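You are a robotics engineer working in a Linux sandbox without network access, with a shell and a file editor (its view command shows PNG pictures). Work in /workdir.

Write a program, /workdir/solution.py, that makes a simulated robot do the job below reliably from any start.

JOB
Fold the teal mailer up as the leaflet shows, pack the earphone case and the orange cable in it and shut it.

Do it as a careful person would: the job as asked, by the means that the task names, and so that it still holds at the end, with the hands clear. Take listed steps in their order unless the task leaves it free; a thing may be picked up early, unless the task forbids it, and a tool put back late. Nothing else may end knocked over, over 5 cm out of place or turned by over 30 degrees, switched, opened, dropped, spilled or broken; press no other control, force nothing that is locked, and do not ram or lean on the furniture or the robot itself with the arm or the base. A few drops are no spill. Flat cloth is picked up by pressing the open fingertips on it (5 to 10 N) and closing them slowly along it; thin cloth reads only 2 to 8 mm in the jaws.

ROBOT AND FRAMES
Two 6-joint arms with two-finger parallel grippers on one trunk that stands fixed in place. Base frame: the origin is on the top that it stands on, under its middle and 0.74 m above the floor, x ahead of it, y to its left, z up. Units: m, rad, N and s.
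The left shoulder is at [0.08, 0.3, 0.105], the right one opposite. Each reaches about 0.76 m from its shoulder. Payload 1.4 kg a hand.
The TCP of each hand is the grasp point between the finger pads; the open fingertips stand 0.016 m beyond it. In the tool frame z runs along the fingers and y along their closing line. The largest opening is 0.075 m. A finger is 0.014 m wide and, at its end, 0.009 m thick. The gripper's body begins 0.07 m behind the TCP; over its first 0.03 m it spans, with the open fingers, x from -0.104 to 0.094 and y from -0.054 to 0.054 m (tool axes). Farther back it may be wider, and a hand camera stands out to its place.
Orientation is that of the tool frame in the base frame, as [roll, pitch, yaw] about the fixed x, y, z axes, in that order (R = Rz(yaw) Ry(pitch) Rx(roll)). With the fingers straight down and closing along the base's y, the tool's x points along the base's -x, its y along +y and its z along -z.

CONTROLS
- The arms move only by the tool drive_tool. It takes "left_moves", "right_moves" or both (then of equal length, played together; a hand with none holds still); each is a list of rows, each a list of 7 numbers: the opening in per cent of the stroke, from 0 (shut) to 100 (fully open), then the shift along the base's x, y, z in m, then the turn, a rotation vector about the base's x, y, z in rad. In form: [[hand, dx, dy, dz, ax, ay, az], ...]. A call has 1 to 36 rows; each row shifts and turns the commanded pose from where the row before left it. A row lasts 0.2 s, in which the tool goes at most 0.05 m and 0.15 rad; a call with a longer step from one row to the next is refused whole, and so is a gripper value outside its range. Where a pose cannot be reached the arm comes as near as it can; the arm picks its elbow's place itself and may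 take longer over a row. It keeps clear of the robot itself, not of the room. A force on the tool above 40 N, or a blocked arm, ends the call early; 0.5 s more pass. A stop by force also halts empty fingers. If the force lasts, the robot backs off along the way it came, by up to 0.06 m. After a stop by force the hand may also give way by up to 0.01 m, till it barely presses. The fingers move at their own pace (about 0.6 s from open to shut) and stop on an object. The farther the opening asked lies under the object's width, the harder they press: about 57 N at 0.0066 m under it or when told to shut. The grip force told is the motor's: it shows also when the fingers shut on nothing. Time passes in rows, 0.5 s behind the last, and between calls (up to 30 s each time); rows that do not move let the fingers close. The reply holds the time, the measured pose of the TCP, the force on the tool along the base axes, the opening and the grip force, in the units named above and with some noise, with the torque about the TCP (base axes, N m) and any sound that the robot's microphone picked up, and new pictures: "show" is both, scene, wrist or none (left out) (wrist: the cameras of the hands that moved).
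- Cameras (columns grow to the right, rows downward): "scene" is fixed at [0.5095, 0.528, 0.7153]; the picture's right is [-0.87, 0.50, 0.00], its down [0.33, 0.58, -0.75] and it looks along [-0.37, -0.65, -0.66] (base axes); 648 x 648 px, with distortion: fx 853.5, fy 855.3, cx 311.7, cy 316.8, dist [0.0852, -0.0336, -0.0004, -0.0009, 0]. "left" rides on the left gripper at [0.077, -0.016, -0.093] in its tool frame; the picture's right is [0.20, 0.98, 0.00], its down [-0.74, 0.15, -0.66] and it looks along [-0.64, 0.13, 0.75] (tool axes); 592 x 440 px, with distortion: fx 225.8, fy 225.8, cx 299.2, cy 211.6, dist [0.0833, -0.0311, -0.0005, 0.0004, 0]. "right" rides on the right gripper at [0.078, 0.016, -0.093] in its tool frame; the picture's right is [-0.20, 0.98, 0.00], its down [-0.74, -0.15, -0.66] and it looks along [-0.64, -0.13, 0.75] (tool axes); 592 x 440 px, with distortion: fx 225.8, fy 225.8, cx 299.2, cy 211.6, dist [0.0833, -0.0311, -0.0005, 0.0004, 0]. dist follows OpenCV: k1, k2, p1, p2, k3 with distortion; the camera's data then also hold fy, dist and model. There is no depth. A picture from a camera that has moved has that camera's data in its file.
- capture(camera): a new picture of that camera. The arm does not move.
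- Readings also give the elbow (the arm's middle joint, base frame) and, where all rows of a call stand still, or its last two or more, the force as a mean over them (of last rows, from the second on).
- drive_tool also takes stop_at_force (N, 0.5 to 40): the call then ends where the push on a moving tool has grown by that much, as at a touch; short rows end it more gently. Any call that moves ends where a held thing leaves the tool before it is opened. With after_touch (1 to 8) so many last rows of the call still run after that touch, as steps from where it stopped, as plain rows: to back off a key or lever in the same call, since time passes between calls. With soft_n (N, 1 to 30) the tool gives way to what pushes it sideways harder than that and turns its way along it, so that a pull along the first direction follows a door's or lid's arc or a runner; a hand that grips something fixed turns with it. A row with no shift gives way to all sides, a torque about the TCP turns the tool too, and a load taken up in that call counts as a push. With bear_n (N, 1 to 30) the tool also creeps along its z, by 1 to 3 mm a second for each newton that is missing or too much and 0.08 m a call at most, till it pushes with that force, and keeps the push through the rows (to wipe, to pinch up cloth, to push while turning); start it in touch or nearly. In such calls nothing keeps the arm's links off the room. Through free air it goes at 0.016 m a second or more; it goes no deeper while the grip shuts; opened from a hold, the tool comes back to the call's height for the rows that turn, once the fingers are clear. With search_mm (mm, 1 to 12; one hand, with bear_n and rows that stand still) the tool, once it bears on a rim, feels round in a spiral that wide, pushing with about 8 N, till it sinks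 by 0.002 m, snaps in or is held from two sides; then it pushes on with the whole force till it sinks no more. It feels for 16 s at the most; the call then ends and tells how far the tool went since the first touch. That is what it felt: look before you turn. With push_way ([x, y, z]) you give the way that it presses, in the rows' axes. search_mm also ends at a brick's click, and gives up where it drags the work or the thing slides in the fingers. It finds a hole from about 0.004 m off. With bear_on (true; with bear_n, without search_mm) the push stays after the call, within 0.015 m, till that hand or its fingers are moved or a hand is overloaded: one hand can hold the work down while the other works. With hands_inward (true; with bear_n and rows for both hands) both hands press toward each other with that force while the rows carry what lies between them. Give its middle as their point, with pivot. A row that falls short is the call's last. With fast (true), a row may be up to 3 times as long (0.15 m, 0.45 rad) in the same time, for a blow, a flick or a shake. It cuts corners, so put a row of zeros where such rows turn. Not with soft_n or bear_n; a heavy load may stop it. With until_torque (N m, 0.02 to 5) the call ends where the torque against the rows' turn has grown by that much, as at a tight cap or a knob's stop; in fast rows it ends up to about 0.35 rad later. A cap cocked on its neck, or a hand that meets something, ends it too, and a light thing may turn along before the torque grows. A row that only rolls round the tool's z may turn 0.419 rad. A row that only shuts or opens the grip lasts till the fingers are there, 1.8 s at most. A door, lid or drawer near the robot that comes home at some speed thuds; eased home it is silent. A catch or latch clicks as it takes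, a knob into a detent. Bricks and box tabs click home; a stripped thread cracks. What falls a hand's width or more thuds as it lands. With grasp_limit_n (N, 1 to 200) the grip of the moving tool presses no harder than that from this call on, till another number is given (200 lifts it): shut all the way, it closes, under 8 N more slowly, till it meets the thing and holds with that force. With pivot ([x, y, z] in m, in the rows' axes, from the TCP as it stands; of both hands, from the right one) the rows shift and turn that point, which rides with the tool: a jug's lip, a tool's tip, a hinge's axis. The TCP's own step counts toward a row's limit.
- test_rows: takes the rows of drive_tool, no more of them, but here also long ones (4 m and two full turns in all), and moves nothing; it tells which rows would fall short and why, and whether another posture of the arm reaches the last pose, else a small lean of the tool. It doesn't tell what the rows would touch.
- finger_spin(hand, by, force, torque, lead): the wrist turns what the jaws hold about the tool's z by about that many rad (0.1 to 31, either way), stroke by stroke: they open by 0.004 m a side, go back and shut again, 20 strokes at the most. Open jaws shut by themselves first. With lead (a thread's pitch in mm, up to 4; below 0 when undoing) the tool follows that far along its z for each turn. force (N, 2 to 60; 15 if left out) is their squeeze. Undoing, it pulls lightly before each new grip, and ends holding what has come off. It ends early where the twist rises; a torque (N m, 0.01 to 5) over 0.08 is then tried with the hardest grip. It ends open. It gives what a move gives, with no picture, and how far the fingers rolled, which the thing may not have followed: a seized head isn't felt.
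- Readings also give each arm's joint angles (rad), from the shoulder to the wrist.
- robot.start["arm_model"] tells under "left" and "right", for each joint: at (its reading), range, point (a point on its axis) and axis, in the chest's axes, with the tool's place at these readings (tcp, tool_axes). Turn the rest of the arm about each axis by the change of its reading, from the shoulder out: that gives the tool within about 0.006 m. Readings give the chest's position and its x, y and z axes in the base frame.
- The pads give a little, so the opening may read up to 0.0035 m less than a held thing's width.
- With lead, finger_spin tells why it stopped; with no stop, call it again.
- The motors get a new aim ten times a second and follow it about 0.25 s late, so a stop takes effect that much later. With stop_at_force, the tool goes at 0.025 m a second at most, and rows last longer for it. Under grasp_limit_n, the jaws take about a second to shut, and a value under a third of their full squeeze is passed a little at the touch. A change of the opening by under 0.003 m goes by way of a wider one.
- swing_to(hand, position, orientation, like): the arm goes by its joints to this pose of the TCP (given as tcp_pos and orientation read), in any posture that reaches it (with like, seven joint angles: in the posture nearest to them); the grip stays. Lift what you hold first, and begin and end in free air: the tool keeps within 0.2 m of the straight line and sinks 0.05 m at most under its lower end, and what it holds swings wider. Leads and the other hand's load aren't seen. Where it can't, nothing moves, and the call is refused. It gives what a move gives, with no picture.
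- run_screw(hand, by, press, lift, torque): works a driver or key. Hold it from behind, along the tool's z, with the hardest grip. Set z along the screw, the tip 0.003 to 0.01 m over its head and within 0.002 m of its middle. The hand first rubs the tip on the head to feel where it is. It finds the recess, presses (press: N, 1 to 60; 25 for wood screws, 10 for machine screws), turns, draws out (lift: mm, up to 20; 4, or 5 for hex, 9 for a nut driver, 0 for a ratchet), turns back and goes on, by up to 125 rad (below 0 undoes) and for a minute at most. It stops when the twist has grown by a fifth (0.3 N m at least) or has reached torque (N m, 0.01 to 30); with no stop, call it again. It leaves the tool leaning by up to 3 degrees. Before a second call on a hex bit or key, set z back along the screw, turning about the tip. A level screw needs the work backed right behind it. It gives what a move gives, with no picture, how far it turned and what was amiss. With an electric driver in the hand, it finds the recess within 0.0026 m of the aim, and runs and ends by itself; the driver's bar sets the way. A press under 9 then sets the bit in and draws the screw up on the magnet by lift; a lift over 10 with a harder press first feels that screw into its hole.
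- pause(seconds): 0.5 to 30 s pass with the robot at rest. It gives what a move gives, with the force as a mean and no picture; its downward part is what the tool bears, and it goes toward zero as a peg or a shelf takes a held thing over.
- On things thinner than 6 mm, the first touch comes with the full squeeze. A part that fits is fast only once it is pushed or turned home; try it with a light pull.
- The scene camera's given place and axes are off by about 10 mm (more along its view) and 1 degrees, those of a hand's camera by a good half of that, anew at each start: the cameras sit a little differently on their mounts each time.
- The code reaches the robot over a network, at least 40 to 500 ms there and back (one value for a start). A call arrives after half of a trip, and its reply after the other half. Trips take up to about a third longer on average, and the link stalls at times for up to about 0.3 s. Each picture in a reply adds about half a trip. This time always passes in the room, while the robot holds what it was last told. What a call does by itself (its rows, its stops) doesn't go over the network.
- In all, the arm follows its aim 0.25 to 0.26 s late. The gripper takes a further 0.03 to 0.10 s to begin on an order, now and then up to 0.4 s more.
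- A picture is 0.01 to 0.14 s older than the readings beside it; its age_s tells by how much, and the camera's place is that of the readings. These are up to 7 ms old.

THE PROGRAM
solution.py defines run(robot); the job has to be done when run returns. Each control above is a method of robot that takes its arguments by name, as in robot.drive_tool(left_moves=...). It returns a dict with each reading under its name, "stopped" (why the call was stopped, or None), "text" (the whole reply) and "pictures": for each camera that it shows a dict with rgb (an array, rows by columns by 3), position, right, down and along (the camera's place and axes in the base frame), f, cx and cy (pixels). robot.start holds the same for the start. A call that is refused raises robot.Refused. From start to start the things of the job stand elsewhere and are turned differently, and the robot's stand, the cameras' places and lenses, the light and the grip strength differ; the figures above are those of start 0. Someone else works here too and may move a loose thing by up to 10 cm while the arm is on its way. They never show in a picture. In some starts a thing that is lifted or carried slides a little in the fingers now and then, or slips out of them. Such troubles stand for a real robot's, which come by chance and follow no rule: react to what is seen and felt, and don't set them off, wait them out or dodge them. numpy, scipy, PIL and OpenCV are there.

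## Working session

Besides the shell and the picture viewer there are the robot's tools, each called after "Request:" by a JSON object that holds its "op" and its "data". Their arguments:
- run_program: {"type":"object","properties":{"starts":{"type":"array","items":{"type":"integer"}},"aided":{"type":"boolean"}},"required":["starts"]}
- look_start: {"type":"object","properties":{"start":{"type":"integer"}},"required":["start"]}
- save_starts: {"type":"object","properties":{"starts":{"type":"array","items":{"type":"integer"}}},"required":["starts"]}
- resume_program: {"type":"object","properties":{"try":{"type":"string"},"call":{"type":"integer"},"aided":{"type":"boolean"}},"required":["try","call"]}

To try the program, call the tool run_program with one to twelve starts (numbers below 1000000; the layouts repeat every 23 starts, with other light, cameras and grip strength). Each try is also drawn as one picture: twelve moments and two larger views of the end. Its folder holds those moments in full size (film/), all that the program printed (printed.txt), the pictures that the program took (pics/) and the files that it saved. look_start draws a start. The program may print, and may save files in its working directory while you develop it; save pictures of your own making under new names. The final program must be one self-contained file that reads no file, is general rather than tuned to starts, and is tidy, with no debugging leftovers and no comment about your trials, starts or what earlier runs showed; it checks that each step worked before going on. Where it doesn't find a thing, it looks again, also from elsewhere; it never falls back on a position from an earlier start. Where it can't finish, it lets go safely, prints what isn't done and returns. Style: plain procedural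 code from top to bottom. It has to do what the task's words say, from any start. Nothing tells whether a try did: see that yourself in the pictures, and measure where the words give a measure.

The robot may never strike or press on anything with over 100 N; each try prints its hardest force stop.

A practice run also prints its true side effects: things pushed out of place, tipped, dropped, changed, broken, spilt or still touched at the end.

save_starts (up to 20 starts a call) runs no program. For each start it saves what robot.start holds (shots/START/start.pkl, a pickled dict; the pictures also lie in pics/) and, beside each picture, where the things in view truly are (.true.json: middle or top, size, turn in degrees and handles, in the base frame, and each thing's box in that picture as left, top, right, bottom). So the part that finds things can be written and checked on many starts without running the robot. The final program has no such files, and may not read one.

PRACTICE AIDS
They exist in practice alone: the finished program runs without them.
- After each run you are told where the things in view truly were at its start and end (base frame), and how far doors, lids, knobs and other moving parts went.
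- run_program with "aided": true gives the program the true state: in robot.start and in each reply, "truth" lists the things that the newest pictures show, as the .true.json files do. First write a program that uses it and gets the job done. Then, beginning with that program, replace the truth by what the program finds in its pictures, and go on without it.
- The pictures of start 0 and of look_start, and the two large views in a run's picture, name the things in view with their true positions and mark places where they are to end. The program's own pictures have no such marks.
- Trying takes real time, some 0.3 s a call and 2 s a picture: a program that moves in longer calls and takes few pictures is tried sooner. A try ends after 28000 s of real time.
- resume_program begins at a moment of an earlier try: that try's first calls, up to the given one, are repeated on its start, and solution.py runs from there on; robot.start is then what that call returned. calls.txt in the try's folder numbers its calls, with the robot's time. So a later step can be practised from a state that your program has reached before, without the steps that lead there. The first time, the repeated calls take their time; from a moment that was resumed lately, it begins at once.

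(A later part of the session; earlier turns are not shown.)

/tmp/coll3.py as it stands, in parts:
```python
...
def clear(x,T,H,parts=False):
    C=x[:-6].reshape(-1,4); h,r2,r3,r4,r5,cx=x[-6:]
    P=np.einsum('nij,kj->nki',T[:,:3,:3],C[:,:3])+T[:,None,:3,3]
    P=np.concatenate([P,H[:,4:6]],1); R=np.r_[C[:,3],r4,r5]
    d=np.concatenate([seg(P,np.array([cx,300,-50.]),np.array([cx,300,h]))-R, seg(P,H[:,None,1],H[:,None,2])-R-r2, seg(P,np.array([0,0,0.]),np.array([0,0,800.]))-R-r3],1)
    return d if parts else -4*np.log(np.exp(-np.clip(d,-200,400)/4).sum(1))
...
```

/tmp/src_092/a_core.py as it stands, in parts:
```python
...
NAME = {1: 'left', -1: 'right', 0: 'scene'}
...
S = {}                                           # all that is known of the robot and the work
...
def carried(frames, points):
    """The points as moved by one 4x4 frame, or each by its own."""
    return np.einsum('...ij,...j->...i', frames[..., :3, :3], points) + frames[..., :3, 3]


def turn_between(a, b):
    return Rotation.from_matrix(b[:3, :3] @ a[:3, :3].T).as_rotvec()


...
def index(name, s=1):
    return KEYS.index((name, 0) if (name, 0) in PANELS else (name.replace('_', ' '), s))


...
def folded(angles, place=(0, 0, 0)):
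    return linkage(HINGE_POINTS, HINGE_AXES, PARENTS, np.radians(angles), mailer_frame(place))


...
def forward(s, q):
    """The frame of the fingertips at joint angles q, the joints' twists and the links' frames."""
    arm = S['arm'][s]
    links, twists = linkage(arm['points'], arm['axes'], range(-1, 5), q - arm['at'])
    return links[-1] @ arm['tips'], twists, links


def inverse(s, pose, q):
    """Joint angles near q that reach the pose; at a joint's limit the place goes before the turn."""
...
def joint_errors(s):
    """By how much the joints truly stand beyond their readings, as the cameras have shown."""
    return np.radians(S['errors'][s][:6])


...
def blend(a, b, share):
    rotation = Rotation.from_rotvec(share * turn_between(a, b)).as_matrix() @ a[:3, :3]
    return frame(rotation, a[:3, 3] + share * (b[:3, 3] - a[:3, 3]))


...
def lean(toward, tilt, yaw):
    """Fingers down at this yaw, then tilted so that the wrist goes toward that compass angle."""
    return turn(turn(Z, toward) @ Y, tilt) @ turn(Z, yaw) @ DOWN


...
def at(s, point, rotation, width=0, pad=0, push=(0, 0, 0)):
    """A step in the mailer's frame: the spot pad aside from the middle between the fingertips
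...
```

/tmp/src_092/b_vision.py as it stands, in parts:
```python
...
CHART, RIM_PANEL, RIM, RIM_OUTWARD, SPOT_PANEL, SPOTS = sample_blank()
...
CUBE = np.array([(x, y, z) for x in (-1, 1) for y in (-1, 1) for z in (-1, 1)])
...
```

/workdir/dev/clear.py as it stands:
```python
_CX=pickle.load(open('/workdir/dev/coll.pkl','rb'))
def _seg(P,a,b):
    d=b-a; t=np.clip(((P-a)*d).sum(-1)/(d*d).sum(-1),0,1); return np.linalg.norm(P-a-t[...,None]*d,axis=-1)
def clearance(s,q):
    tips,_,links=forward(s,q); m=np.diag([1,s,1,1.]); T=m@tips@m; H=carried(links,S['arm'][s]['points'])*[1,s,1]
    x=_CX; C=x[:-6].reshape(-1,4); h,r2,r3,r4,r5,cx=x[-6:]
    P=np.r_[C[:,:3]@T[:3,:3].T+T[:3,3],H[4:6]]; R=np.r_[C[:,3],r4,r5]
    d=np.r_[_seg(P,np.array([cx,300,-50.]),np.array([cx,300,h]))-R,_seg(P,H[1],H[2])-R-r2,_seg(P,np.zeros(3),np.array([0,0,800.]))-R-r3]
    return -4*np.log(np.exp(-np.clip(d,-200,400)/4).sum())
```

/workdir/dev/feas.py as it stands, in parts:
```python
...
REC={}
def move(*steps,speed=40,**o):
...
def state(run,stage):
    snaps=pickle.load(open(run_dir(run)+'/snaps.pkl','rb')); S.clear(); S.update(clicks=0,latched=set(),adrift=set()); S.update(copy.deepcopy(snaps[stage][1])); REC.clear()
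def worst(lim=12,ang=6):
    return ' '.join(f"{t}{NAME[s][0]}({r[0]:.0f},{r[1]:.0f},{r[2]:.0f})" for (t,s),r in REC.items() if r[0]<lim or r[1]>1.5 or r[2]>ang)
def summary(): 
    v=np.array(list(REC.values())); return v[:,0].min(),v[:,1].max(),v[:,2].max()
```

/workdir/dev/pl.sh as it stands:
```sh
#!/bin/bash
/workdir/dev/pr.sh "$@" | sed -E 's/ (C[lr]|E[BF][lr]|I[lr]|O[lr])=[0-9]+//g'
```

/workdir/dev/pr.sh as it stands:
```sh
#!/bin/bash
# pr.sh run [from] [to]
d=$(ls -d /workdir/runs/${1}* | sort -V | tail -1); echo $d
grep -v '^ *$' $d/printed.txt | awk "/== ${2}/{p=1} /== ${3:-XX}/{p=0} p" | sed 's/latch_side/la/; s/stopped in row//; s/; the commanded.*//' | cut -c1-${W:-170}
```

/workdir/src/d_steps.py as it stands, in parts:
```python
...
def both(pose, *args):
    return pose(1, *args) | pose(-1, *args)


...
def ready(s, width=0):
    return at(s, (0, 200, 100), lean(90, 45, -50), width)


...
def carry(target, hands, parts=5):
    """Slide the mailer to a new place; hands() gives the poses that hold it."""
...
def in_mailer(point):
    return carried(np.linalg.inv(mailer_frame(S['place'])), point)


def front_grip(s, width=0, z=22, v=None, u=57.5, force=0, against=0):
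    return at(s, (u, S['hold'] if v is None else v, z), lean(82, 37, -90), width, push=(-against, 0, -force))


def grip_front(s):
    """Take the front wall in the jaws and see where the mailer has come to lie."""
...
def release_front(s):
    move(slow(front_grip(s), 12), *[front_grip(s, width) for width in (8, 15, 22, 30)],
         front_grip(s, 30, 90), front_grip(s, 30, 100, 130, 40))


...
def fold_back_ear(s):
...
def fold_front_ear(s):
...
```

```bash
cd /workdir; cat > /tmp/f3.py <<'E'
exec(open('/workdir/dev/feas.py').read())
def ears(s,place):
    grip_front(-s); carry(place, lambda: front_grip(-s)|ready(s)); fold_back_ear(s); fold_front_ear(s); release_front(-s); move(both(watch))
for x in (340,320,305,290,275):
  for y,yaw in ((0,0),(0,-10),(0,-15),(0,-20),(-20,-10),(-20,-15),(-40,0),(-40,-10)):
    state('092_start25','earsL'); S['errors']={s:np.zeros(12) for s in NAME}; S['place']=np.array([x,y,yaw],float); S['angles'][:]=0; ears(1,(x,y,yaw)); print(x,y,yaw,worst(15))
E
python3 /tmp/f3.py; W=220 dev/pl.sh 092_start25 earsL sideL | head -70
```

```text
340 0 0 
340 0 -10 
340 0 -15 
340 0 -20 
340 -20 -10 
340 -20 -15 
340 -40 0 
340 -40 -10 
320 0 0 fold_back_ear:5l(0,0,0)
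320 0 -10 
320 0 -15 
320 0 -20 
320 -20 -10 
320 -20 -15 
320 -40 0 
320 -40 -10 
305 0 0 fold_back_ear:5l(-13,0,0)
305 0 -10 
305 0 -15 
305 0 -20 
305 -20 -10 
305 -20 -15 
305 -40 0 fold_back_ear:5l(13,0,0)
305 -40 -10 
290 0 0 fold_back_ear:5l(-24,0,0)
290 0 -10 fold_back_ear:5l(10,0,0)
290 0 -15 
290 0 -20 
290 -20 -10 fold_back_ear:5l(14,0,0)
290 -20 -15 
290 -40 0 fold_back_ear:5l(5,0,0)
290 -40 -10 
275 0 0 fold_back_ear:5l(-34,0,0) fold_back_ear:7l(6,0,0)
275 0 -10 fold_back_ear:5l(-4,0,0)
275 0 -15 
275 0 -20 
275 -20 -10 fold_back_ear:5l(0,0,0)
275 -20 -15 
275 -40 0 fold_back_ear:5l(-1,0,0)
275 -40 -10 fold_back_ear:5l(9,0,0)
/workdir/runs/092_start25
== earsL 108 t208
[109] grip_front:3 r(57,-44,22) e(-1,-1,0) w2 | 353,24,6 tilt1 B=93 F=86
[113] LOOK grip_front:5 353,24,6 B=93 EBr=-35 EFl=-22 EFr=-18 F=86 Wr=9 || off 0,0,0  [0.87]
[114] carry:6 l(8,197,99) e(-2,-1,-1) w0 r(58,-47,23) e(3,3,1) w2 | 343,2,3 tilt1 
[118] LOOK fold_ears:5 343,2,3 B=92 EBr=-35 EFl=-22 EFr=-18 F=87 Wr=9 || off -1,-1,0  [0.77]
[119] fold_back_ear:5 l(-109,123,16) e(-1,0,-2) w0 | 344,2,3 tilt1 EBl=-45
[120] fold_back_ear:7 l(-67,132,7) e(-18,25,-13) w0 | 374,-33,6 tilt2 B=97 F=96
[121] push_home:4 l(-66,133,7) e(4,36,-13) w0 | 375,-35,7 tilt2 B=94
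[122] push_home:4 l(-67,134,7) e(3,35,-13) w0 | 375,-36,7 tilt2 
[123] push_home:4 l(-67,133,7) e(2,35,-12) w0 | 375,-36,7 tilt2 
[124] push_home:4 l(-68,133,7) e(2,34,-13) w0 | 375,-36,7 tilt2 
[125] push_home:4 l(-68,133,7) e(1,34,-12) w0 | 375,-37,7 tilt3 
[127] fold_back_ear:10 l(-45,162,47) e(-2,0,-3) w0 | 357,-2,0 tilt4 B=88 EBl=-11 F=84
[128] fold_front_ear:8 l(92,138,38) e(7,-3,16) w0 | 350,-8,0 tilt4 EFl=-32 F=89
[129] fold_front_ear:9 l(51,142,32) e(44,43,8) w0 | 351,-27,-1 tilt26 B=75 F=110 Wl=-2
[130] push_home:4 l(47,142,28) e(38,49,5) w0 | 356,-30,-2 tilt33 B=68 F=116 Ol=-2
[132] fold_front_ear:12 l(7,139,35) e(-3,-1,-5) w0 | 343,-8,1 tilt1 B=76 EBr=-34 EFl=-1 F=86
[133] fold_front_ear:13 l(6,169,96) e(-3,0,-4) w0 | 343,-8,1  
[134] release_front:1 r(43,-122,96) e(0,0,-4) w30 | 342,-6,2  B=79
[135] fold_ears:11 l(17,173,124) e(-1,0,-1) w75 r(24,-159,122) e(0,-2,-3) w75 | 342,-6,2  
[139] LOOK fold_ears:12 342,-6,2 B=79 EBl=-11 EBr=-33 EFr=-18 F=85 Wr=9 || off -1,0,1  [0.88]
Trouble in folding in the left ears: an ear still stands out
[140] withdraw:16 l(16,187,208) e(-1,-2,-4) w75 | 342,-6,2  
[141] withdraw:16 r(25,-176,206) e(0,0,-3) w75 | 342,-6,2  
[142] withdraw:19 l(15,210,210) e(-1,-1,1) w75 | 342,-6,2  
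[143] withdraw:19 r(26,-209,206) e(0,0,0) w75 | 342,-6,2  
[144] withdraw:20 l(-72,297,140) e(-1,-1,0) w75 r(-91,-282,139) e(1,-1,-1) w75 | 342,-6,2  
[149] regroup:7 l(15,167,124) e(-2,2,-1) w75 r(19,-167,124) e(-2,-2,-1) w75 | 342,-6,2  
[153] LOOK regroup:8 342,-6,2 B=79 EBl=-11 EBr=-33 EFr=-18 F=85 Wr=9 || off -1,0,1 [0.89]
[154] grip_front:3 r(58,-47,21) e(1,-1,-1) w3 | 341,-7,4  
[158] LOOK grip_front:5 341,-8,4 B=80 EBr=-34 EFr=-18 F=85 || off 0,0,0  [0.87]
[159] carry:6 l(6,203,99) e(-1,-1,-1) w0 r(56,-46,21) e(1,-2,-1) w3 | 344,-5,2  
[163] LOOK fold_ears:5 344,-5,2 B=80 EBl=-11 EBr=-33 EFr=-18 F=85 || off -1,1,0 [0.87]
[164] fold_back_ear:5 l(-107,124,18) e(1,0,0) w0 | 344,-4,2  
[165] fold_back_ear:7 l(-35,75,20) e(-1,4,0) w0 | 350,-7,1 tilt2 B=93 EFl=-6 F=88
[166] push_home:4 l(-47,57,17) e(0,1,-3) w0 | 344,-5,2  B=79 EFl=-1 F=86
[168] fold_back_ear:10 l(-23,161,47) e(-2,-1,-3) w0 | 344,-5,2  EBr=-31 EFl=-6
[169] fold_front_ear:8 l(99,128,26) e(0,-1,4) w0 | 344,-5,2  
[170] fold_front_ear:9 l(35,65,29) e(5,-4,4) w0 | 336,-4,3 
[171] push_home:4 l(38,59,27) e(1,0,3) w0 | 337,-4,3 
[173] fold_front_ear:12 l(19,130,37) e(-2,0,-3) w0 | 337,-4,2 
[174] fold_front_ear:13 l(20,160,97) e(-1,-1,-3) w0 | 337,-4,2  
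[175] release_front:1 r(42,-132,98) e(1,-1,-2) w30 | 338,-4,4  
[176] fold_ears:11 l(30,164,124) e(-1,0,-1) w75 r(20,-166,121) e(0,-1,-4) w75 | 338,-4,4  
[180] LOOK fold_ears:12 338,-4,4 B=80 EBr=-30 EFr=-18 F=85 Wr=9 || off 0,0,0  [0.9]
== earsR 180 t356
[181] grip_front:3 l(58,45,22) e(-1,0,0) w2 | 335,-3,2 
[185] LOOK grip_front:5 335,-3,2 B=80 EFr=-18 F=85 Wr=9 || off -1,0,0  [0.94]
[186] carry:6 l(59,47,22) e(-2,-2,0) w2 r(12,-200,97) e(0,-1,-3) w0 | 338,-2,-2  
[190] LOOK fold_ears:5 338,-2,-2 B=80 EFr=-18 F=85 Wr=9 || off 0,-1,0  [0.91]
[191] fold_back_ear:5 r(-107,-127,17) e(0,-2,-1) w0 | 339,-2,-2  B=82 EBr=-38
[192] fold_back_ear:7 r(-34,-74,21) e(-4,2,1) w0 | 344,5,-2 
[193] push_home:4 r(-52,-62,18) e(-2,-1,-1) w0 | 343,4,-2  B=75
[195] fold_back_ear:10 r(-25,-167,46) e(-2,0,-4) w0 | 342,4,-2 
[196] fold_front_ear:8 r(98,-132,24) e(1,1,2) w0 | 342,4,-2  
[197] fold_front_ear:9 r(30,-71,27) e(7,2,3) w0 | 338,2,-3 
[198] push_home:4 r(35,-64,25) e(4,0,1) w0 | 338,2,-3 
[200] fold_front_ear:12 r(14,-135,35) e(-2,-1,-5) w0 | 338,2,-2 
[201] fold_front_ear:13 r(16,-165,96) e(0,-1,-4) w0 | 338,2,-2  
[202] release_front:1 l(37,125,98) e(0,-2,-2) w30 | 338,2,-3  
[203] fold_ears:11 l(16,159,122) e(0,-2,-3) w75 r(24,-170,123) e(0,-1,-2) w75 | 338,2,-3  
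[207] LOOK fold_ears:12 338,2,-3 B=76 F=85 Wr=9 || off 1,0,1  [0.89]
```

```bash
cd /workdir; cat >> dev/feas.py <<'E'
from scipy.spatial import ConvexHull
def hand_gap(s,tips,width,panels):
    fr=folded(S['angles'],S['place'])[0]; ks=[index(*p) for p in panels]
    P=np.r_[carried(fr[RIM_PANEL],RIM)[np.isin(RIM_PANEL,ks)],carried(fr[SPOT_PANEL],SPOTS)[np.isin(SPOT_PANEL,ks)]]
    P=carried(np.linalg.inv(tips),P)
    finger=np.array([(7,0,-1),(7,4,-1),(-7,0,-1),(-7,4,-1),(8,12,-28),(10,0,-84),(10,20,-84),(-62,0,-84),(-62,20,-84)])
    parts=[(finger+[0,width/2,0])*[1,side,1] for side in (1,-1)]+[CUBE*[36,54,20]+[-18,0,-105],CUBE*[55,20,22]+[45,-16*s,-125],CUBE*[32,32,45]+[0,0,-140]]
    return min((P@h[:,:3].T+h[:,3]).max(1).min() for h in (ConvexHull(p).equations for p in parts))
def along(s,steps,panels,n=5):
    out=[]
    for step in steps:
        a=S['goal'][s][0]; r=[999,999,0]
        for sh in np.arange(1,n+1)/n:
            g=blend(a,step[s][0],sh); q=S['posture'][s]=inverse(s,g,S['posture'][s]); tips=forward(s,q)[0]
            r=[min(r[0],clearance(s,q-joint_errors(s))),min(r[1],hand_gap(s,tips,step[s][1],panels)),max(r[2],np.degrees(np.linalg.norm(turn_between(tips,g))))]
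        S['goal'][s]=step[s]; out.append('(%d,%d,%d)'%tuple(r))
    return ' '.join(out)
E
cat > /tmp/f4.py <<'E'
exec(open('/workdir/dev/feas.py').read())
PP=[('lid',0),('tuck',0),('wing',-1),('back ear',-1),('back',0)]
def test(name,way,B):
    for place in ((348,32,0),(320,25,-7),(298,32,0),(285,32,0)):
        state('092_start25','setback'); S['errors']={s:np.zeros(12) for s in NAME}; S['place']=np.array(place,float); S['angles'][index('back')]=B
        S['angles'][index('back ear',-1)]=-35*(B>80)
        w=way(); move(w[0]); print(name,place,along(-1,w[1:],PP))
A=lambda p,*l: at(-1,p,lean(*l))
test('old',lambda:[ready(-1),A((-85,200,70),125,58,-70),A((-98,165,42),148,62,-90),A((-98,60,42),150,62,-90)],72)
test('new',lambda:[ready(-1),A((-75,175,70),120,42,-70),A((-98,140,42),150,55,-90),A((-98,60,42),150,62,-90)],72)
test('new2',lambda:[ready(-1),A((-75,170,70),120,35,-70),A((-98,135,42),152,50,-90),A((-98,60,42),150,62,-90)],72)
test('oldout',lambda:[A((-88,60,46),145,58,-90),A((-88,170,48),140,58,-90),A((-40,210,100),100,45,-50)],96)
test('newout',lambda:[A((-88,60,46),145,58,-90),A((-96,135,52),148,48,-90),A((-75,170,75),120,38,-70),A((-20,200,100),95,42,-50)],96)
E
python3 /tmp/f4.py
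```

```text
old (348, 32, 0) (23,56,0) (10,31,0) (27,18,0)
old (320, 25, -7) (-32,56,0) (-28,31,0) (15,18,0)
old (298, 32, 0) (-22,56,0) (-21,31,0) (4,18,0)
old (285, 32, 0) (-33,56,0) (-31,31,0) (0,18,0)
new (348, 32, 0) (47,35,0) (32,19,0) (43,17,0)
new (320, 25, -7) (-3,35,0) (-5,19,0) (26,17,0)
new (298, 32, 0) (1,35,0) (-6,19,0) (16,17,0)
new (285, 32, 0) (-9,35,0) (-16,19,0) (11,17,0)
new2 (348, 32, 0) (58,24,0) (37,13,0) (46,18,0)
new2 (320, 25, -7) (12,24,0) (8,13,0) (26,18,0)
new2 (298, 32, 0) (15,24,0) (2,13,0) (19,18,0)
new2 (285, 32, 0) (5,24,0) (-5,13,0) (14,18,0)
oldout (348, 32, 0) (20,1,0) (34,34,0)
oldout (320, 25, -7) (-7,1,0) (-14,34,0)
oldout (298, 32, 0) (-11,1,0) (-9,34,0)
oldout (285, 32, 0) (-17,1,0) (-19,34,0)
newout (348, 32, 0) (40,7,0) (40,16,0) (67,45,0)
newout (320, 25, -7) (17,7,0) (7,16,0) (16,45,0)
newout (298, 32, 0) (6,7,0) (3,16,0) (22,45,0)
newout (285, 32, 0) (0,7,0) (-4,16,0) (12,45,0)
```

```bash
cd /workdir; cat > /tmp/f5.py <<'E'
exec(open('/workdir/dev/feas.py').read())
LAY={0:(174,-49,110),1:(215,88,58),2:(172,-20,127),3:(227,-77,86),4:(212,-90,70),5:(240,-95,106),6:(208,-114,101),7:(171,-112,116),8:(185,-133,81),9:(250,-163,95),10:(232,-33,95),11:(231,-186,55),12:(220,-61,79),13:(227,-117,98),14:(239,-132,124),15:(247,70,121),16:(182,-76,77),17:(151,-102,113),18:(192,-151,69),19:(257,-153,69),20:(191,-44,64),21:(245,-119,109),22:(205,-60,91)}
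def cos_(s,yaw=0):
    u, v = [82, 168] - in_mailer(S['arm'][s]['points'][0])[:2] * [1, s]
    return lean(np.degrees(np.arctan2(v, u)), np.interp(np.hypot(u, v), (120, 165), (25, 0)), yaw)
for n,(x,y,w) in LAY.items():
  for s in (1,-1):
    out=[]
    for yaw in (0,-30,-60,-90,30,60,90):
        state('092_start25','edge'); S['errors']={h:np.zeros(12) for h in NAME}; p0=np.array([x,y,w-90.]); S['place']=p0
        R=cos_(s,yaw); move(at(s,(20,170,110),lean(90,10,-80))); REC.clear()
        move(at(s,(82,168,70),R)); REC.clear(); move(at(s,(82,168,70),R),at(s,(82,168,0),R),at(s,(82,132,0),R)); carry((348,32,0),lambda:at(s,(82,140,0),R))
        out.append('%d:(%d,%d,%d)'%(yaw,*summary()))
    if eval(out[0].split(':')[1])[0]<25 or eval(out[0].split(':')[1])[2]>3: print(n,NAME[s],*out)
E
python3 /tmp/f5.py; W=220 dev/pl.sh 092_start57 edge back | grep -v REACH | head -60
```

```text
11 left 0:(115,15,15) -30:(79,28,14) -60:(107,17,13) -90:(148,0,9) 30:(127,10,13) 60:(141,0,10) 90:(155,0,6)
11 right 0:(17,0,0) -30:(7,0,0) -60:(26,0,0) -90:(30,0,0) 30:(51,0,0) 60:(49,0,0) 90:(45,0,0)
18 right 0:(17,0,0) -30:(8,0,0) -60:(28,0,0) -90:(28,0,0) 30:(50,0,0) 60:(50,0,0) 90:(45,0,0)
19 left 0:(104,0,6) -30:(79,0,6) -60:(90,0,5) -90:(139,0,2) 30:(130,0,4) 60:(146,0,1) 90:(163,0,0)
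/workdir/runs/092_start57
== edge 37 t38
[38] drag:16 l(81,169,58) e(-1,1,-12) w0 r(79,-167,71) e(-3,1,1) w0 | 224,-183,-34  
[42] LOOK drag:17 224,-183,-34  || off 6,-4,0  [0.87]
[43] drag:20 l(64,174,0) e(-27,6,12) w0 r(90,-168,-7) e(2,0,5) w0 | 224,-183,-34  
[44] drag:22 l(67,169,0) e(-23,31,3) w0 r(90,-148,-6) e(1,-21,3) w0 | 220,-189,-34  
[45] drag:25 l(70,180,36) e(-20,5,-24) w0 r(86,-167,58) e(-2,-1,-2) w0 | 221,-188,-34  
   STOP  11 (right hand): the arm was blocked (arm near the robot's body)
[47] drag:26 l(59,168,107) e(31,-7,-3) w75 r(35,-164,105) e(8,1,-5) w75 | 221,-188,-34  
[51] LOOK drag:27 221,-188,-34  || off 5,0,0  [0.68]
[52] drag:16 l(46,177,54) e(-41,7,-16) w0 r(83,-166,69) e(-2,0,-1) w0 | 221,-188,-34  
[56] LOOK drag:17 221,-188,-34  || off 3,0,0  [0.93]
[57] drag:20 l(51,175,-1) e(-34,5,11) w0 r(84,-167,-7) e(0,0,5) w0 | 221,-188,-34  
[58] drag:22 l(50,169,0) e(-35,27,3) w0 r(91,-147,-6) e(2,-26,3) w0 | 215,-193,-35  
[59] drag:25 l(44,185,43) e(-40,7,-17) w0 r(89,-163,58) e(1,-2,-2) w0 | 217,-192,-35  
   STOP  11 (right hand): the arm was blocked (arm near the robot's body)
[61] drag:26 l(41,174,100) e(19,-4,-10) w75 r(38,-162,101) e(13,0,-9) w75 | 217,-192,-35  
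[65] LOOK drag:27 217,-192,-35  || off 5,1,0  [0.64]
[71] drag:16 l(52,175,91) e(0,0,0) w0 r(57,-164,90) e(0,0,0) w0 | 217,-192,-35  
Trouble in laying the mailer at the table's edge: left hand out of reach, approached as far as the arm can: row 2 (row 2: joint 4 at its end (1 is at the shoulder); short by 0.004 m and 0.035 rad)
[77] withdraw:16 l(37,185,160) e(0,0,0) w25 | 217,-192,-35  
[78] withdraw:16 r(68,-165,183) e(11,3,3) w25 | 217,-192,-35  
[82] withdraw:19 l(34,209,154) e(-3,-4,-6) w25 | 217,-192,-35  
[83] withdraw:19 r(61,-205,189) e(17,2,6) w25 | 217,-192,-35  
[88] withdraw:20 l(-258,419,144) e(-19,-1,4) w75 r(90,-58,140) e(-1,-2,0) w75 | 217,-192,-35  
[93] settle:7 l(-258,420,144) e(-19,0,4) w75 | 217,-192,-35  
[94] settle:7 l(-258,420,143) e(-20,0,3) w75 | 217,-192,-35  
[95] settle:7 r(92,-58,141) e(1,-1,1) w75 | 217,-192,-35  
[96] settle:7 r(94,-56,140) e(2,0,0) w75 | 217,-192,-35  
[97] drag:16 l(78,170,52) e(-5,2,-18) w0 r(78,-166,71) e(-2,2,1) w0 | 217,-192,-35  
[101] LOOK drag:17 217,-192,-35  || off 4,-2,-1 Wr=-8 [0.9]
[102] drag:20 l(80,170,-1) e(-8,2,11) w0 r(85,-168,-6) e(0,0,6) w0 | 217,-192,-35  
[103] drag:22 l(83,156,-1) e(-9,32,3) w0 r(84,-147,-5) e(-1,-8,3) w0 | 218,-185,-34  
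[104] carry:6 l(87,150,-10) e(-3,17,-2) w0 r(88,-148,-10) e(-1,-18,2) w0 | 335,30,0  EFr=-6 F=-2
[105] drag:25 l(89,173,55) e(0,1,-5) w0 r(87,-166,56) e(0,3,-4) w0 | 336,30,0  EFr=-0
[106] drag:26 l(28,174,109) e(1,2,-1) w75 r(25,-167,108) e(0,1,-2) w75 | 336,30,0  
[110] LOOK drag:27 336,30,0 F=-2 || off 2,3,0  [0.94]
[111] calibrate:3 l(-36,113,109) e(1,0,-1) w75 r(-37,-104,110) e(0,3,0) w75 | 336,30,0  
[115] calibrate:3 l(3,135,57) e(0,1,-1) w50 r(3,-129,58) e(1,1,0) w50 | 336,30,0  
[119] calibrate:3 l(-26,204,69) e(1,1,-1) w75 r(-29,-197,67) e(-1,1,-3) w75 | 336,30,0  
[123] calibrate:3 l(2,153,58) e(-1,1,-2) w75 r(1,-146,59) e(-1,1,-1) w75 | 336,30,0  
[127] calibrate:3 l(4,204,98) e(1,1,-2) w75 r(2,-196,99) e(1,1,-1) w75 | 336,30,0  
FIT 0.93
CAL [338.9  33.1   0.3] [348.  25.  -1.] edge 356.43 [-1.   0.4 -0.2  4.2  2.  -3. ] [ 2.3 -0.1  1.  -1.7  1.6 -1.1] [30.2 10.1 -2.9  0.1 -0.4 -1.5]
[131] calibrate_at_edge:7 l(19,165,123) e(-1,0,-2) w75 r(20,-164,124) e(0,1,-1) w75 | 339,33,0  
```

```bash
cd /workdir; cat > /tmp/f6.py <<'E'
exec(open('/tmp/f5.py').read().split('def cos_')[0])
rng=np.random.default_rng(0)
def cos_(s,yaw,ds,ts):
    u, v = [82, 168] - in_mailer(S['arm'][s]['points'][0])[:2] * [1, s]
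    return lean(np.degrees(np.arctan2(v, u)), np.interp(np.hypot(u, v), ds, ts), yaw),np.hypot(u,v)
for n in (11,18,19,9,8,7,17,15,1,2):
  x,y,w=LAY[n]
  for s in (1,-1):
    out=[]
    for yaw,ds,ts in ((0,(120,165),(25,0)),(0,(130,210,400,500),(30,0,0,-20)),(0,(140,230,420,520),(30,0,0,-25)),(-80,(130,210,400,500),(30,0,0,-20))):
        state('092_start25','edge'); S['errors']={h:np.zeros(12) for h in NAME}; p0=np.array([x-8,y,w-90.]); S['place']=p0
        R,d=cos_(s,yaw,ds,ts); move(at(s,(20,170,110),lean(90,10,-80))); REC.clear()
        move(at(s,(82,168,70),R)); REC.clear(); move(at(s,(82,168,70),R),at(s,(82,168,0),R),at(s,(82,132,0),R)); a=summary(); REC.clear(); carry((348,32,0),lambda:at(s,(82,140,0),R)); move(at(s,(82,168,70),R))
        out.append('(%d,%d,%d|%d,%d,%d)'%(*a,*summary()))
    print(n,NAME[s],round(d),*out)
E
python3 /tmp/f6.py
```

```text
11 left 513 (95,21,14|99,23,7) (148,0,0|162,0,0) (169,0,0|164,0,0) (192,0,0|187,0,0)
11 right 151 (17,0,0|69,0,4) (38,0,0|80,1,18) (40,0,0|81,2,22) (45,0,0|91,1,16)
18 left 416 (119,0,0|117,0,0) (133,0,0|127,0,0) (119,0,0|117,0,0) (137,0,0|168,0,0)
18 right 145 (17,0,0|72,0,7) (36,0,0|80,1,20) (37,0,0|81,2,23) (41,0,0|96,1,18)
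19 left 461 (105,0,5|117,0,0) (145,0,0|150,0,0) (135,0,0|146,0,0) (167,0,0|184,0,0)
19 right 209 (54,0,0|98,0,0) (55,0,0|98,0,0) (65,0,0|103,0,4) (79,0,0|105,0,0)
9 left 381 (151,0,0|117,0,0) (151,0,0|117,0,0) (151,0,0|117,0,0) (110,0,0|145,0,0)
9 right 279 (90,0,0|116,0,0) (90,0,0|116,0,0) (90,0,0|116,0,0) (137,0,0|139,0,0)
8 left 359 (150,0,0|117,0,0) (150,0,0|117,0,0) (150,0,0|117,0,0) (124,0,0|152,0,0)
8 right 172 (19,0,0|74,0,0) (42,0,0|87,1,10) (47,0,0|88,1,15) (59,0,0|106,0,8)
7 left 248 (81,0,0|117,0,0) (81,0,0|117,0,0) (81,0,0|117,0,0) (85,0,0|99,0,0)
7 right 261 (81,0,0|110,0,0) (81,0,0|110,0,0) (81,0,0|110,0,0) (122,0,0|139,0,0)
17 left 235 (73,0,0|117,0,0) (73,0,0|117,0,0) (73,0,0|117,0,0) (75,0,0|91,0,0)
17 right 237 (68,0,0|102,0,0) (68,0,0|102,0,0) (68,0,0|102,0,0) (101,0,0|138,0,0)
15 left 169 (57,0,0|107,0,0) (84,0,0|99,0,8) (89,0,0|100,1,12) (42,0,0|85,0,5)
15 right 430 (87,0,1|116,0,0) (114,0,0|142,0,0) (93,0,0|128,0,0) (177,0,0|158,0,0)
1 left 326 (106,0,0|117,0,0) (106,0,0|117,0,0) (106,0,0|117,0,0) (169,0,0|160,0,0)
1 right 239 (112,0,0|116,0,0) (112,0,0|116,0,0) (112,0,0|116,0,0) (78,0,0|104,0,0)
2 left 153 (45,0,0|97,0,0) (71,0,0|117,0,0) (75,0,0|119,0,0) (52,0,0|67,0,0)
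2 right 334 (110,0,0|116,0,0) (110,0,0|116,0,0) (110,0,0|116,0,0) (173,0,0|139,0,0)
```

```bash
cd /workdir; W=200 dev/pl.sh 092_start42 back setback | grep -v REACH | head -60; grep -h "STOP" runs/092*/printed.txt | grep -v "held thing" | cut -c1-110 | sort | uniq -c | sort -rn | head -20
```

```text
/workdir/runs/092_start42
== back 67 t100
[68] raise_back:17 l(104,61,29) e(0,1,4) w0 r(-160,-140,49) e(2,0,3) w75 | 328,27,1  
[69] raise_back:19 l(101,62,-13) e(0,0,6) w0 | 330,27,0 tilt13 
[70] raise_back:20 r(-162,-90,48) e(4,0,3) w75 | 330,27,1 tilt13 
[71] raise_back:21 l(6,60,44) e(-1,0,-1) w0 | 329,27,1 tilt8 
[72] press_down:2 l(4,63,-2) e(-1,3,-4) w0 | 329,27,0  B=7 L=2 Wr=11
[73] raise_back:23 r(-99,-81,104) e(1,-2,0) w75 | 328,27,0  B=53 Wr=9
[74] raise_back:26 l(12,113,18) e(0,1,2) w0 | 328,27,0  
[75] press_down:2 l(12,115,-2) e(0,3,-4) w0 | 328,27,0  
[76] raise_back:28 r(44,-78,53) e(-7,-7,7) w75 | 342,28,6  B=142 EBl=-9 EBr=-8 L=11 Wr=25
[77] raise_back:30 r(-90,-159,117) e(-1,1,-1) w75 | 342,28,6  B=73 EBl=-0 EBr=-2 Wr=11
[78] raise_back:32 l(20,165,124) e(0,1,-1) w74 r(-8,-164,125) e(0,0,0) w75 | 342,27,6  
[82] LOOK raise_back:33 342,27,6 B=73 EBr=-2 Wr=10 || off 0,1,0  [0.93]
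== front 82 t148
[83] raise_front:8 l(-14,-12,26) e(0,2,1) w0 r(140,-49,19) e(2,-1,-1) w0 | 342,27,6  L=1
[84] press_down:2 l(-19,-10,-1) e(-5,5,-3) w0 | 342,27,6  
   STOP  5 (left hand): the force on the tool passed its limit at 40 N (the readings are from after the 
   STOP  6 (left hand): the force on the tool passed its limit at 40 N (the readings are from after the 
[86] raise_front:11 r(151,-13,-40) e(0,0,0) w0 | 324,27,-4  B=70 F=-7
Trouble in raising the front wall:  6 (left hand): the force on the tool passed its limit at 40 N (the readings are from after the stop)
   STOP  8 (right hand): the force on the tool passed its limit at 40 N (the readings are from after the
   STOP  6 (right hand): the force on the tool passed its limit at 40 N (the readings are from after the
[88] withdraw:16 l(-11,12,63) e(0,0,0) w25 | 324,27,-4  
   STOP  4 (right hand): the force on the tool passed its limit at 40 N (the readings are from after the
   STOP  3 (right hand): the force on the tool passed its limit at 40 N (the readings are from after the
[90] withdraw:16 r(145,-22,-50) e(0,0,0) w25 | 322,27,-4  
[91] withdraw:19 l(-44,205,109) e(0,2,-1) w25 | 322,27,-4  
[92] withdraw:19 r(102,-193,115) e(-4,-2,5) w25 | 320,25,-6  B=68
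[93] withdraw:20 l(-88,258,139) e(2,1,-1) w75 r(-23,-321,147) e(2,-2,7) w75 | 320,25,-6  
[98] regroup:7 l(20,169,126) e(0,3,1) w75 r(21,-170,130) e(0,-5,5) w75 | 320,25,-6  
[102] LOOK regroup:8 320,25,-6 B=68 EBr=-2 F=-7 Wr=10 || off 1,0,0  [0.93]
[103] settle:7 l(22,167,124) e(1,2,-1) w75 | 320,25,-6  
[104] settle:7 l(20,165,125) e(0,0,0) w75 | 320,25,-6  
[105] settle:7 r(20,-167,128) e(0,-2,3) w75 | 320,25,-6  
[106] settle:7 r(21,-167,130) e(1,-2,5) w75 | 320,25,-6  
[107] raise_front:8 l(-16,-15,26) e(-1,0,1) w0 r(139,-51,21) e(1,-1,1) w0 | 320,25,-6  
[108] press_down:2 l(-17,-11,0) e(-3,4,-2) w0 | 320,25,-6  
[109] raise_front:11 r(117,-36,-28) e(6,-1,0) w0 | 320,25,-6  
[110] raise_front:12 r(19,-37,28) e(5,-2,-1) w0 | 320,25,-6  EFl=-15 EFr=-15 F=142
[111] push_home:4 r(20,-37,27) e(10,-2,6) w0 | 320,25,-6  EFl=-19 EFr=-19
[112] push_home:4 r(16,-38,22) e(5,-3,2) w0 | 320,25,-6  EFl=-26 EFr=-26 F=147
[113] push_home:4 r(12,-38,18) e(2,-4,-3) w0 | 320,25,-6  EFl=-39 EFr=-36 F=150
[115] raise_front:16 r(86,-35,94) e(-1,0,1) w0 | 320,25,-6  EFl=-22 EFr=-19 F=90
[116] raise_front:18 l(21,165,124) e(0,0,-1) w75 r(19,-166,124) e(-1,-1,-1) w75 | 320,25,-6  
[120] LOOK raise_front:20 320,25,-6 B=68 EBr=-2 EFl=-22 EFr=-19 F=90 Wr=10 || off 0,0,0  [0.88]
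      2    STOP stopped in row 9 (right hand): the arm was blocked (arm near the robot's body); the commanded pose is 
      2    STOP stopped in row 11 (right hand): the arm was blocked (arm near the robot's body); the commanded pose is
      1    STOP stopped in row 8 (right hand): the force on the tool passed its limit at 40 N (the readings are from a
      1    STOP stopped in row 6 (right hand): the force on the tool passed its limit at 40 N (the readings are from a
      1    STOP stopped in row 6 (left hand): the force on the tool passed its limit at 40 N (the readings are from af
      1    STOP stopped in row 5 (left hand): the force on the tool passed its limit at 40 N (the readings are from af
      1    STOP stopped in row 4 (right hand): the force on the tool passed its limit at 40 N (the readings are from a
      1    STOP stopped in row 3 (right hand): the force on the tool passed its limit at 40 N (the readings are from a
```

```bash
cd /workdir; W=200 dev/pl.sh 092_start52 sideL sideR | grep -v REACH | head -120
```

```text
/workdir/runs/092_start52
== sideL 159 t313
[160] grip_front:3 r(59,-46,22) e(0,-1,0) w2 | 325,0,0  
[164] LOOK grip_front:5 326,0,0 B=74 F=85 || off -1,-1,-1  [0.9]
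[165] carry:6 l(8,223,99) e(1,0,-1) w0 r(58,-45,22) e(-2,-2,0) w2 | 317,14,1  B=76
[169] LOOK make_way:4 317,14,1 B=76 F=85 || off -1,0,0  [0.91]
[170] grip_lid:1 l(-59,64,115) e(-2,-2,9) w2 | 315,12,3  B=86 L=4 T=-11 Wl=2
[171] release_lid:1 l(-61,167,139) e(-2,0,0) w40 | 316,13,2  B=83
[172] make_way:13 l(1,200,100) e(-2,0,0) w0 | 316,13,2  
[176] LOOK make_way:14 316,13,2 B=83 F=85 || off -1,0,0  [0.89]
[177] grip_lid:1 l(-58,61,108) e(2,-1,2) w2 | 315,13,2  B=86 T=1 Wl=-0
[178] release_lid:1 l(-62,165,137) e(-2,1,-2) w40 | 315,14,2  L=1
[179] make_way:13 l(-2,198,101) e(-2,-1,1) w0 | 316,14,2  
[183] LOOK make_way:14 316,14,2 B=86 F=85 Wr=8 || off -1,0,-1  [0.89]
[184] raise_side:13 l(18,202,14) e(-1,1,-1) w0 r(59,-50,30) e(2,0,0) w2 | 313,12,3 tilt10
[185] raise_side:14 r(57,-49,19) e(-1,-4,-3) w2 | 313,12,3 
[186] raise_side:15 l(24,148,87) e(23,8,-9) w0 | 311,13,0 tilt4 Cl=-13 Il=-28
[187] carry:6 l(26,150,88) e(13,5,-8) w0 r(60,-46,21) e(-17,-8,-1) w2 | 280,16,10 tilt6 B=89 Cl=-10
[191] LOOK raise_side:17 281,15,10 B=89 Cl=-10 F=85 Il=-28 || off -1,-4,0 Cr=-10 EBl=-12 EFl=-12 Ol=-11 [0.61, 0.65]
[192] raise_side:19 l(29,143,66) e(18,20,-15) w74 r(59,-47,16) e(-24,-27,-6) w2 | 260,-9,4 tilt10 Il=-56
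[193] raise_side:21 l(33,134,80) e(19,24,17) w61 | 256,-29,3 tilt12 Il=-100
[194] la:6 l(33,131,81) e(20,22,26) w58 t35 g0 sum56.2 | 255,-30,3 tilt12 Il=-129
[195] release_front:1 r(92,-49,97) e(1,-1,-3) w30 | 248,-67,3 tilt14 B=103 F=80 Il=-107
[196] la:8 r(77,-84,122) e(0,-2,-3) w75 t0 g0 sumnan | 248,-68,2 tilt14 
LOOK FAILED la:9 [0.34, 0.43]
Trouble in rolling the left wall: the mailer is not seen lying as it should
[201] withdraw:16 l(30,173,151) e(0,0,-1) w75 | 265,-60,-1 tilt20 Il=-60
[202] withdraw:16 r(66,-103,205) e(-1,1,-5) w75 | 265,-60,-1 tilt20 B=98
[203] withdraw:19 l(-21,176,152) e(0,0,1) w75 | 207,-16,-33 tilt42 B=80 Il=-52
[204] withdraw:19 r(218,-171,201) e(0,0,-4) w75 | 207,-15,-33 tilt42 
[205] withdraw:20 l(2,191,140) e(19,-23,0) w75 r(371,-219,138) e(0,-1,-2) w75 | 130,120,-42 tilt21 B=82 Il=-19 Wr=10
Trouble in rolling the left wall: the mailer is not seen lying as it should
[210] withdraw:16 l(15,192,202) e(-11,-19,-26) w75 | 114,120,-36 tilt34
[211] withdraw:16 r(365,-246,222) e(-1,-1,-6) w75 | 115,119,-37 tilt34
[212] withdraw:19 l(14,213,207) e(7,-10,3) w75 | 119,118,-38 tilt1
[213] withdraw:19 r(17,-226,219) e(1,-2,-2) w75 | 119,118,-38  
[214] withdraw:20 l(6,222,141) e(0,0,1) w75 r(360,-237,138) e(-3,-2,-2) w75 | 119,118,-38  
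Trouble in rolling the left wall: the mailer is not seen lying as it should
[219] withdraw:16 l(3,227,228) e(1,0,-3) w75 | 119,118,-38  
[220] withdraw:16 r(364,-241,223) e(0,0,-5) w75 | 119,118,-38  
[221] withdraw:19 l(12,229,234) e(9,2,7) w75 | 119,118,-38  
[222] withdraw:19 r(33,-233,220) e(1,-1,-2) w75 | 119,118,-38  
[223] withdraw:20 l(5,222,141) e(-1,-1,1) w75 r(360,-237,137) e(-2,-2,-3) w75 | 119,118,-38  
Trouble in rolling the left wall: the mailer is not seen lying as it should
[228] withdraw:16 l(2,226,227) e(1,-1,-3) w75 | 119,118,-38  
[229] withdraw:16 r(363,-242,222) e(0,-1,-5) w75 | 119,118,-38  
[230] withdraw:19 l(10,228,234) e(8,1,6) w75 | 119,118,-38  
[231] withdraw:19 r(32,-231,219) e(1,-1,-3) w75 | 119,118,-38  
[232] withdraw:20 l(6,221,141) e(0,-1,1) w75 r(361,-236,138) e(-1,-1,-2) w75 | 119,118,-38  
Not done: rolling the left wall, rolling the right wall, squaring the box, packing the earphone case, packing the orange cable, shutting the lid
END 232 t462 [118.6 118.  -37.9] B=82 F=80 Wr=10
```

```bash
cd /workdir; ls runs/092_start42; sed -n 82,88p runs/092_start42/calls.txt | cut -c1-400; grep -h "passed its limit" runs/0[7-9]*/printed.txt | wc -l; grep -B1 -A1 "passed its limit" runs/0[89]*/printed.txt | grep -v "passed its" | cut -c1-120 | head -40
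```

```text
calls.txt
film
film.png
looks.pkl
pics
printed.txt
snaps.pkl
solution.py
82 149.2 s capture
83 155.7 s drive_tool
84 158.8 s drive_tool
85 160.7 s drive_tool
86 162.8 s drive_tool
87 165.7 s drive_tool
88 167.6 s drive_tool
13
runs/087_start38/printed.txt-[231] latch_side:17 r(-6,-91,36) e(3,37,2) w10 t-7 g58 sum270.5 | 297,11,-13 tilt2 F=84
runs/087_start38/printed.txt-   HEARD click, click
--
runs/088_start37/printed.txt-[316] latch_side:17 l(-8,93,36) e(10,-44,2) w9 t-6 g57 sum270.0 | 311,-27,13 tilt2 Cl=59 Il
runs/088_start37/printed.txt-[318] latch_side:19 l(-8,96,26) e(10,-43,-7) w10 t-3 g10 sum270.0 | 313,-34,13  L=-4
--
runs/092_start42/printed.txt-[84] press_down:2 l(-19,-10,-1) e(-5,5,-3) w0 | 342,27,6  
runs/092_start42/printed.txt-[86] raise_front:11 r(151,-13,-40) e(0,0,0) w0 | 324,27,-4  B=70 F=-7
runs/092_start42/printed.txt-[88] withdraw:16 l(-11,12,63) e(0,0,0) w25 | 324,27,-4  
runs/092_start42/printed.txt-[90] withdraw:16 r(145,-22,-50) e(0,0,0) w25 | 322,27,-4  
```

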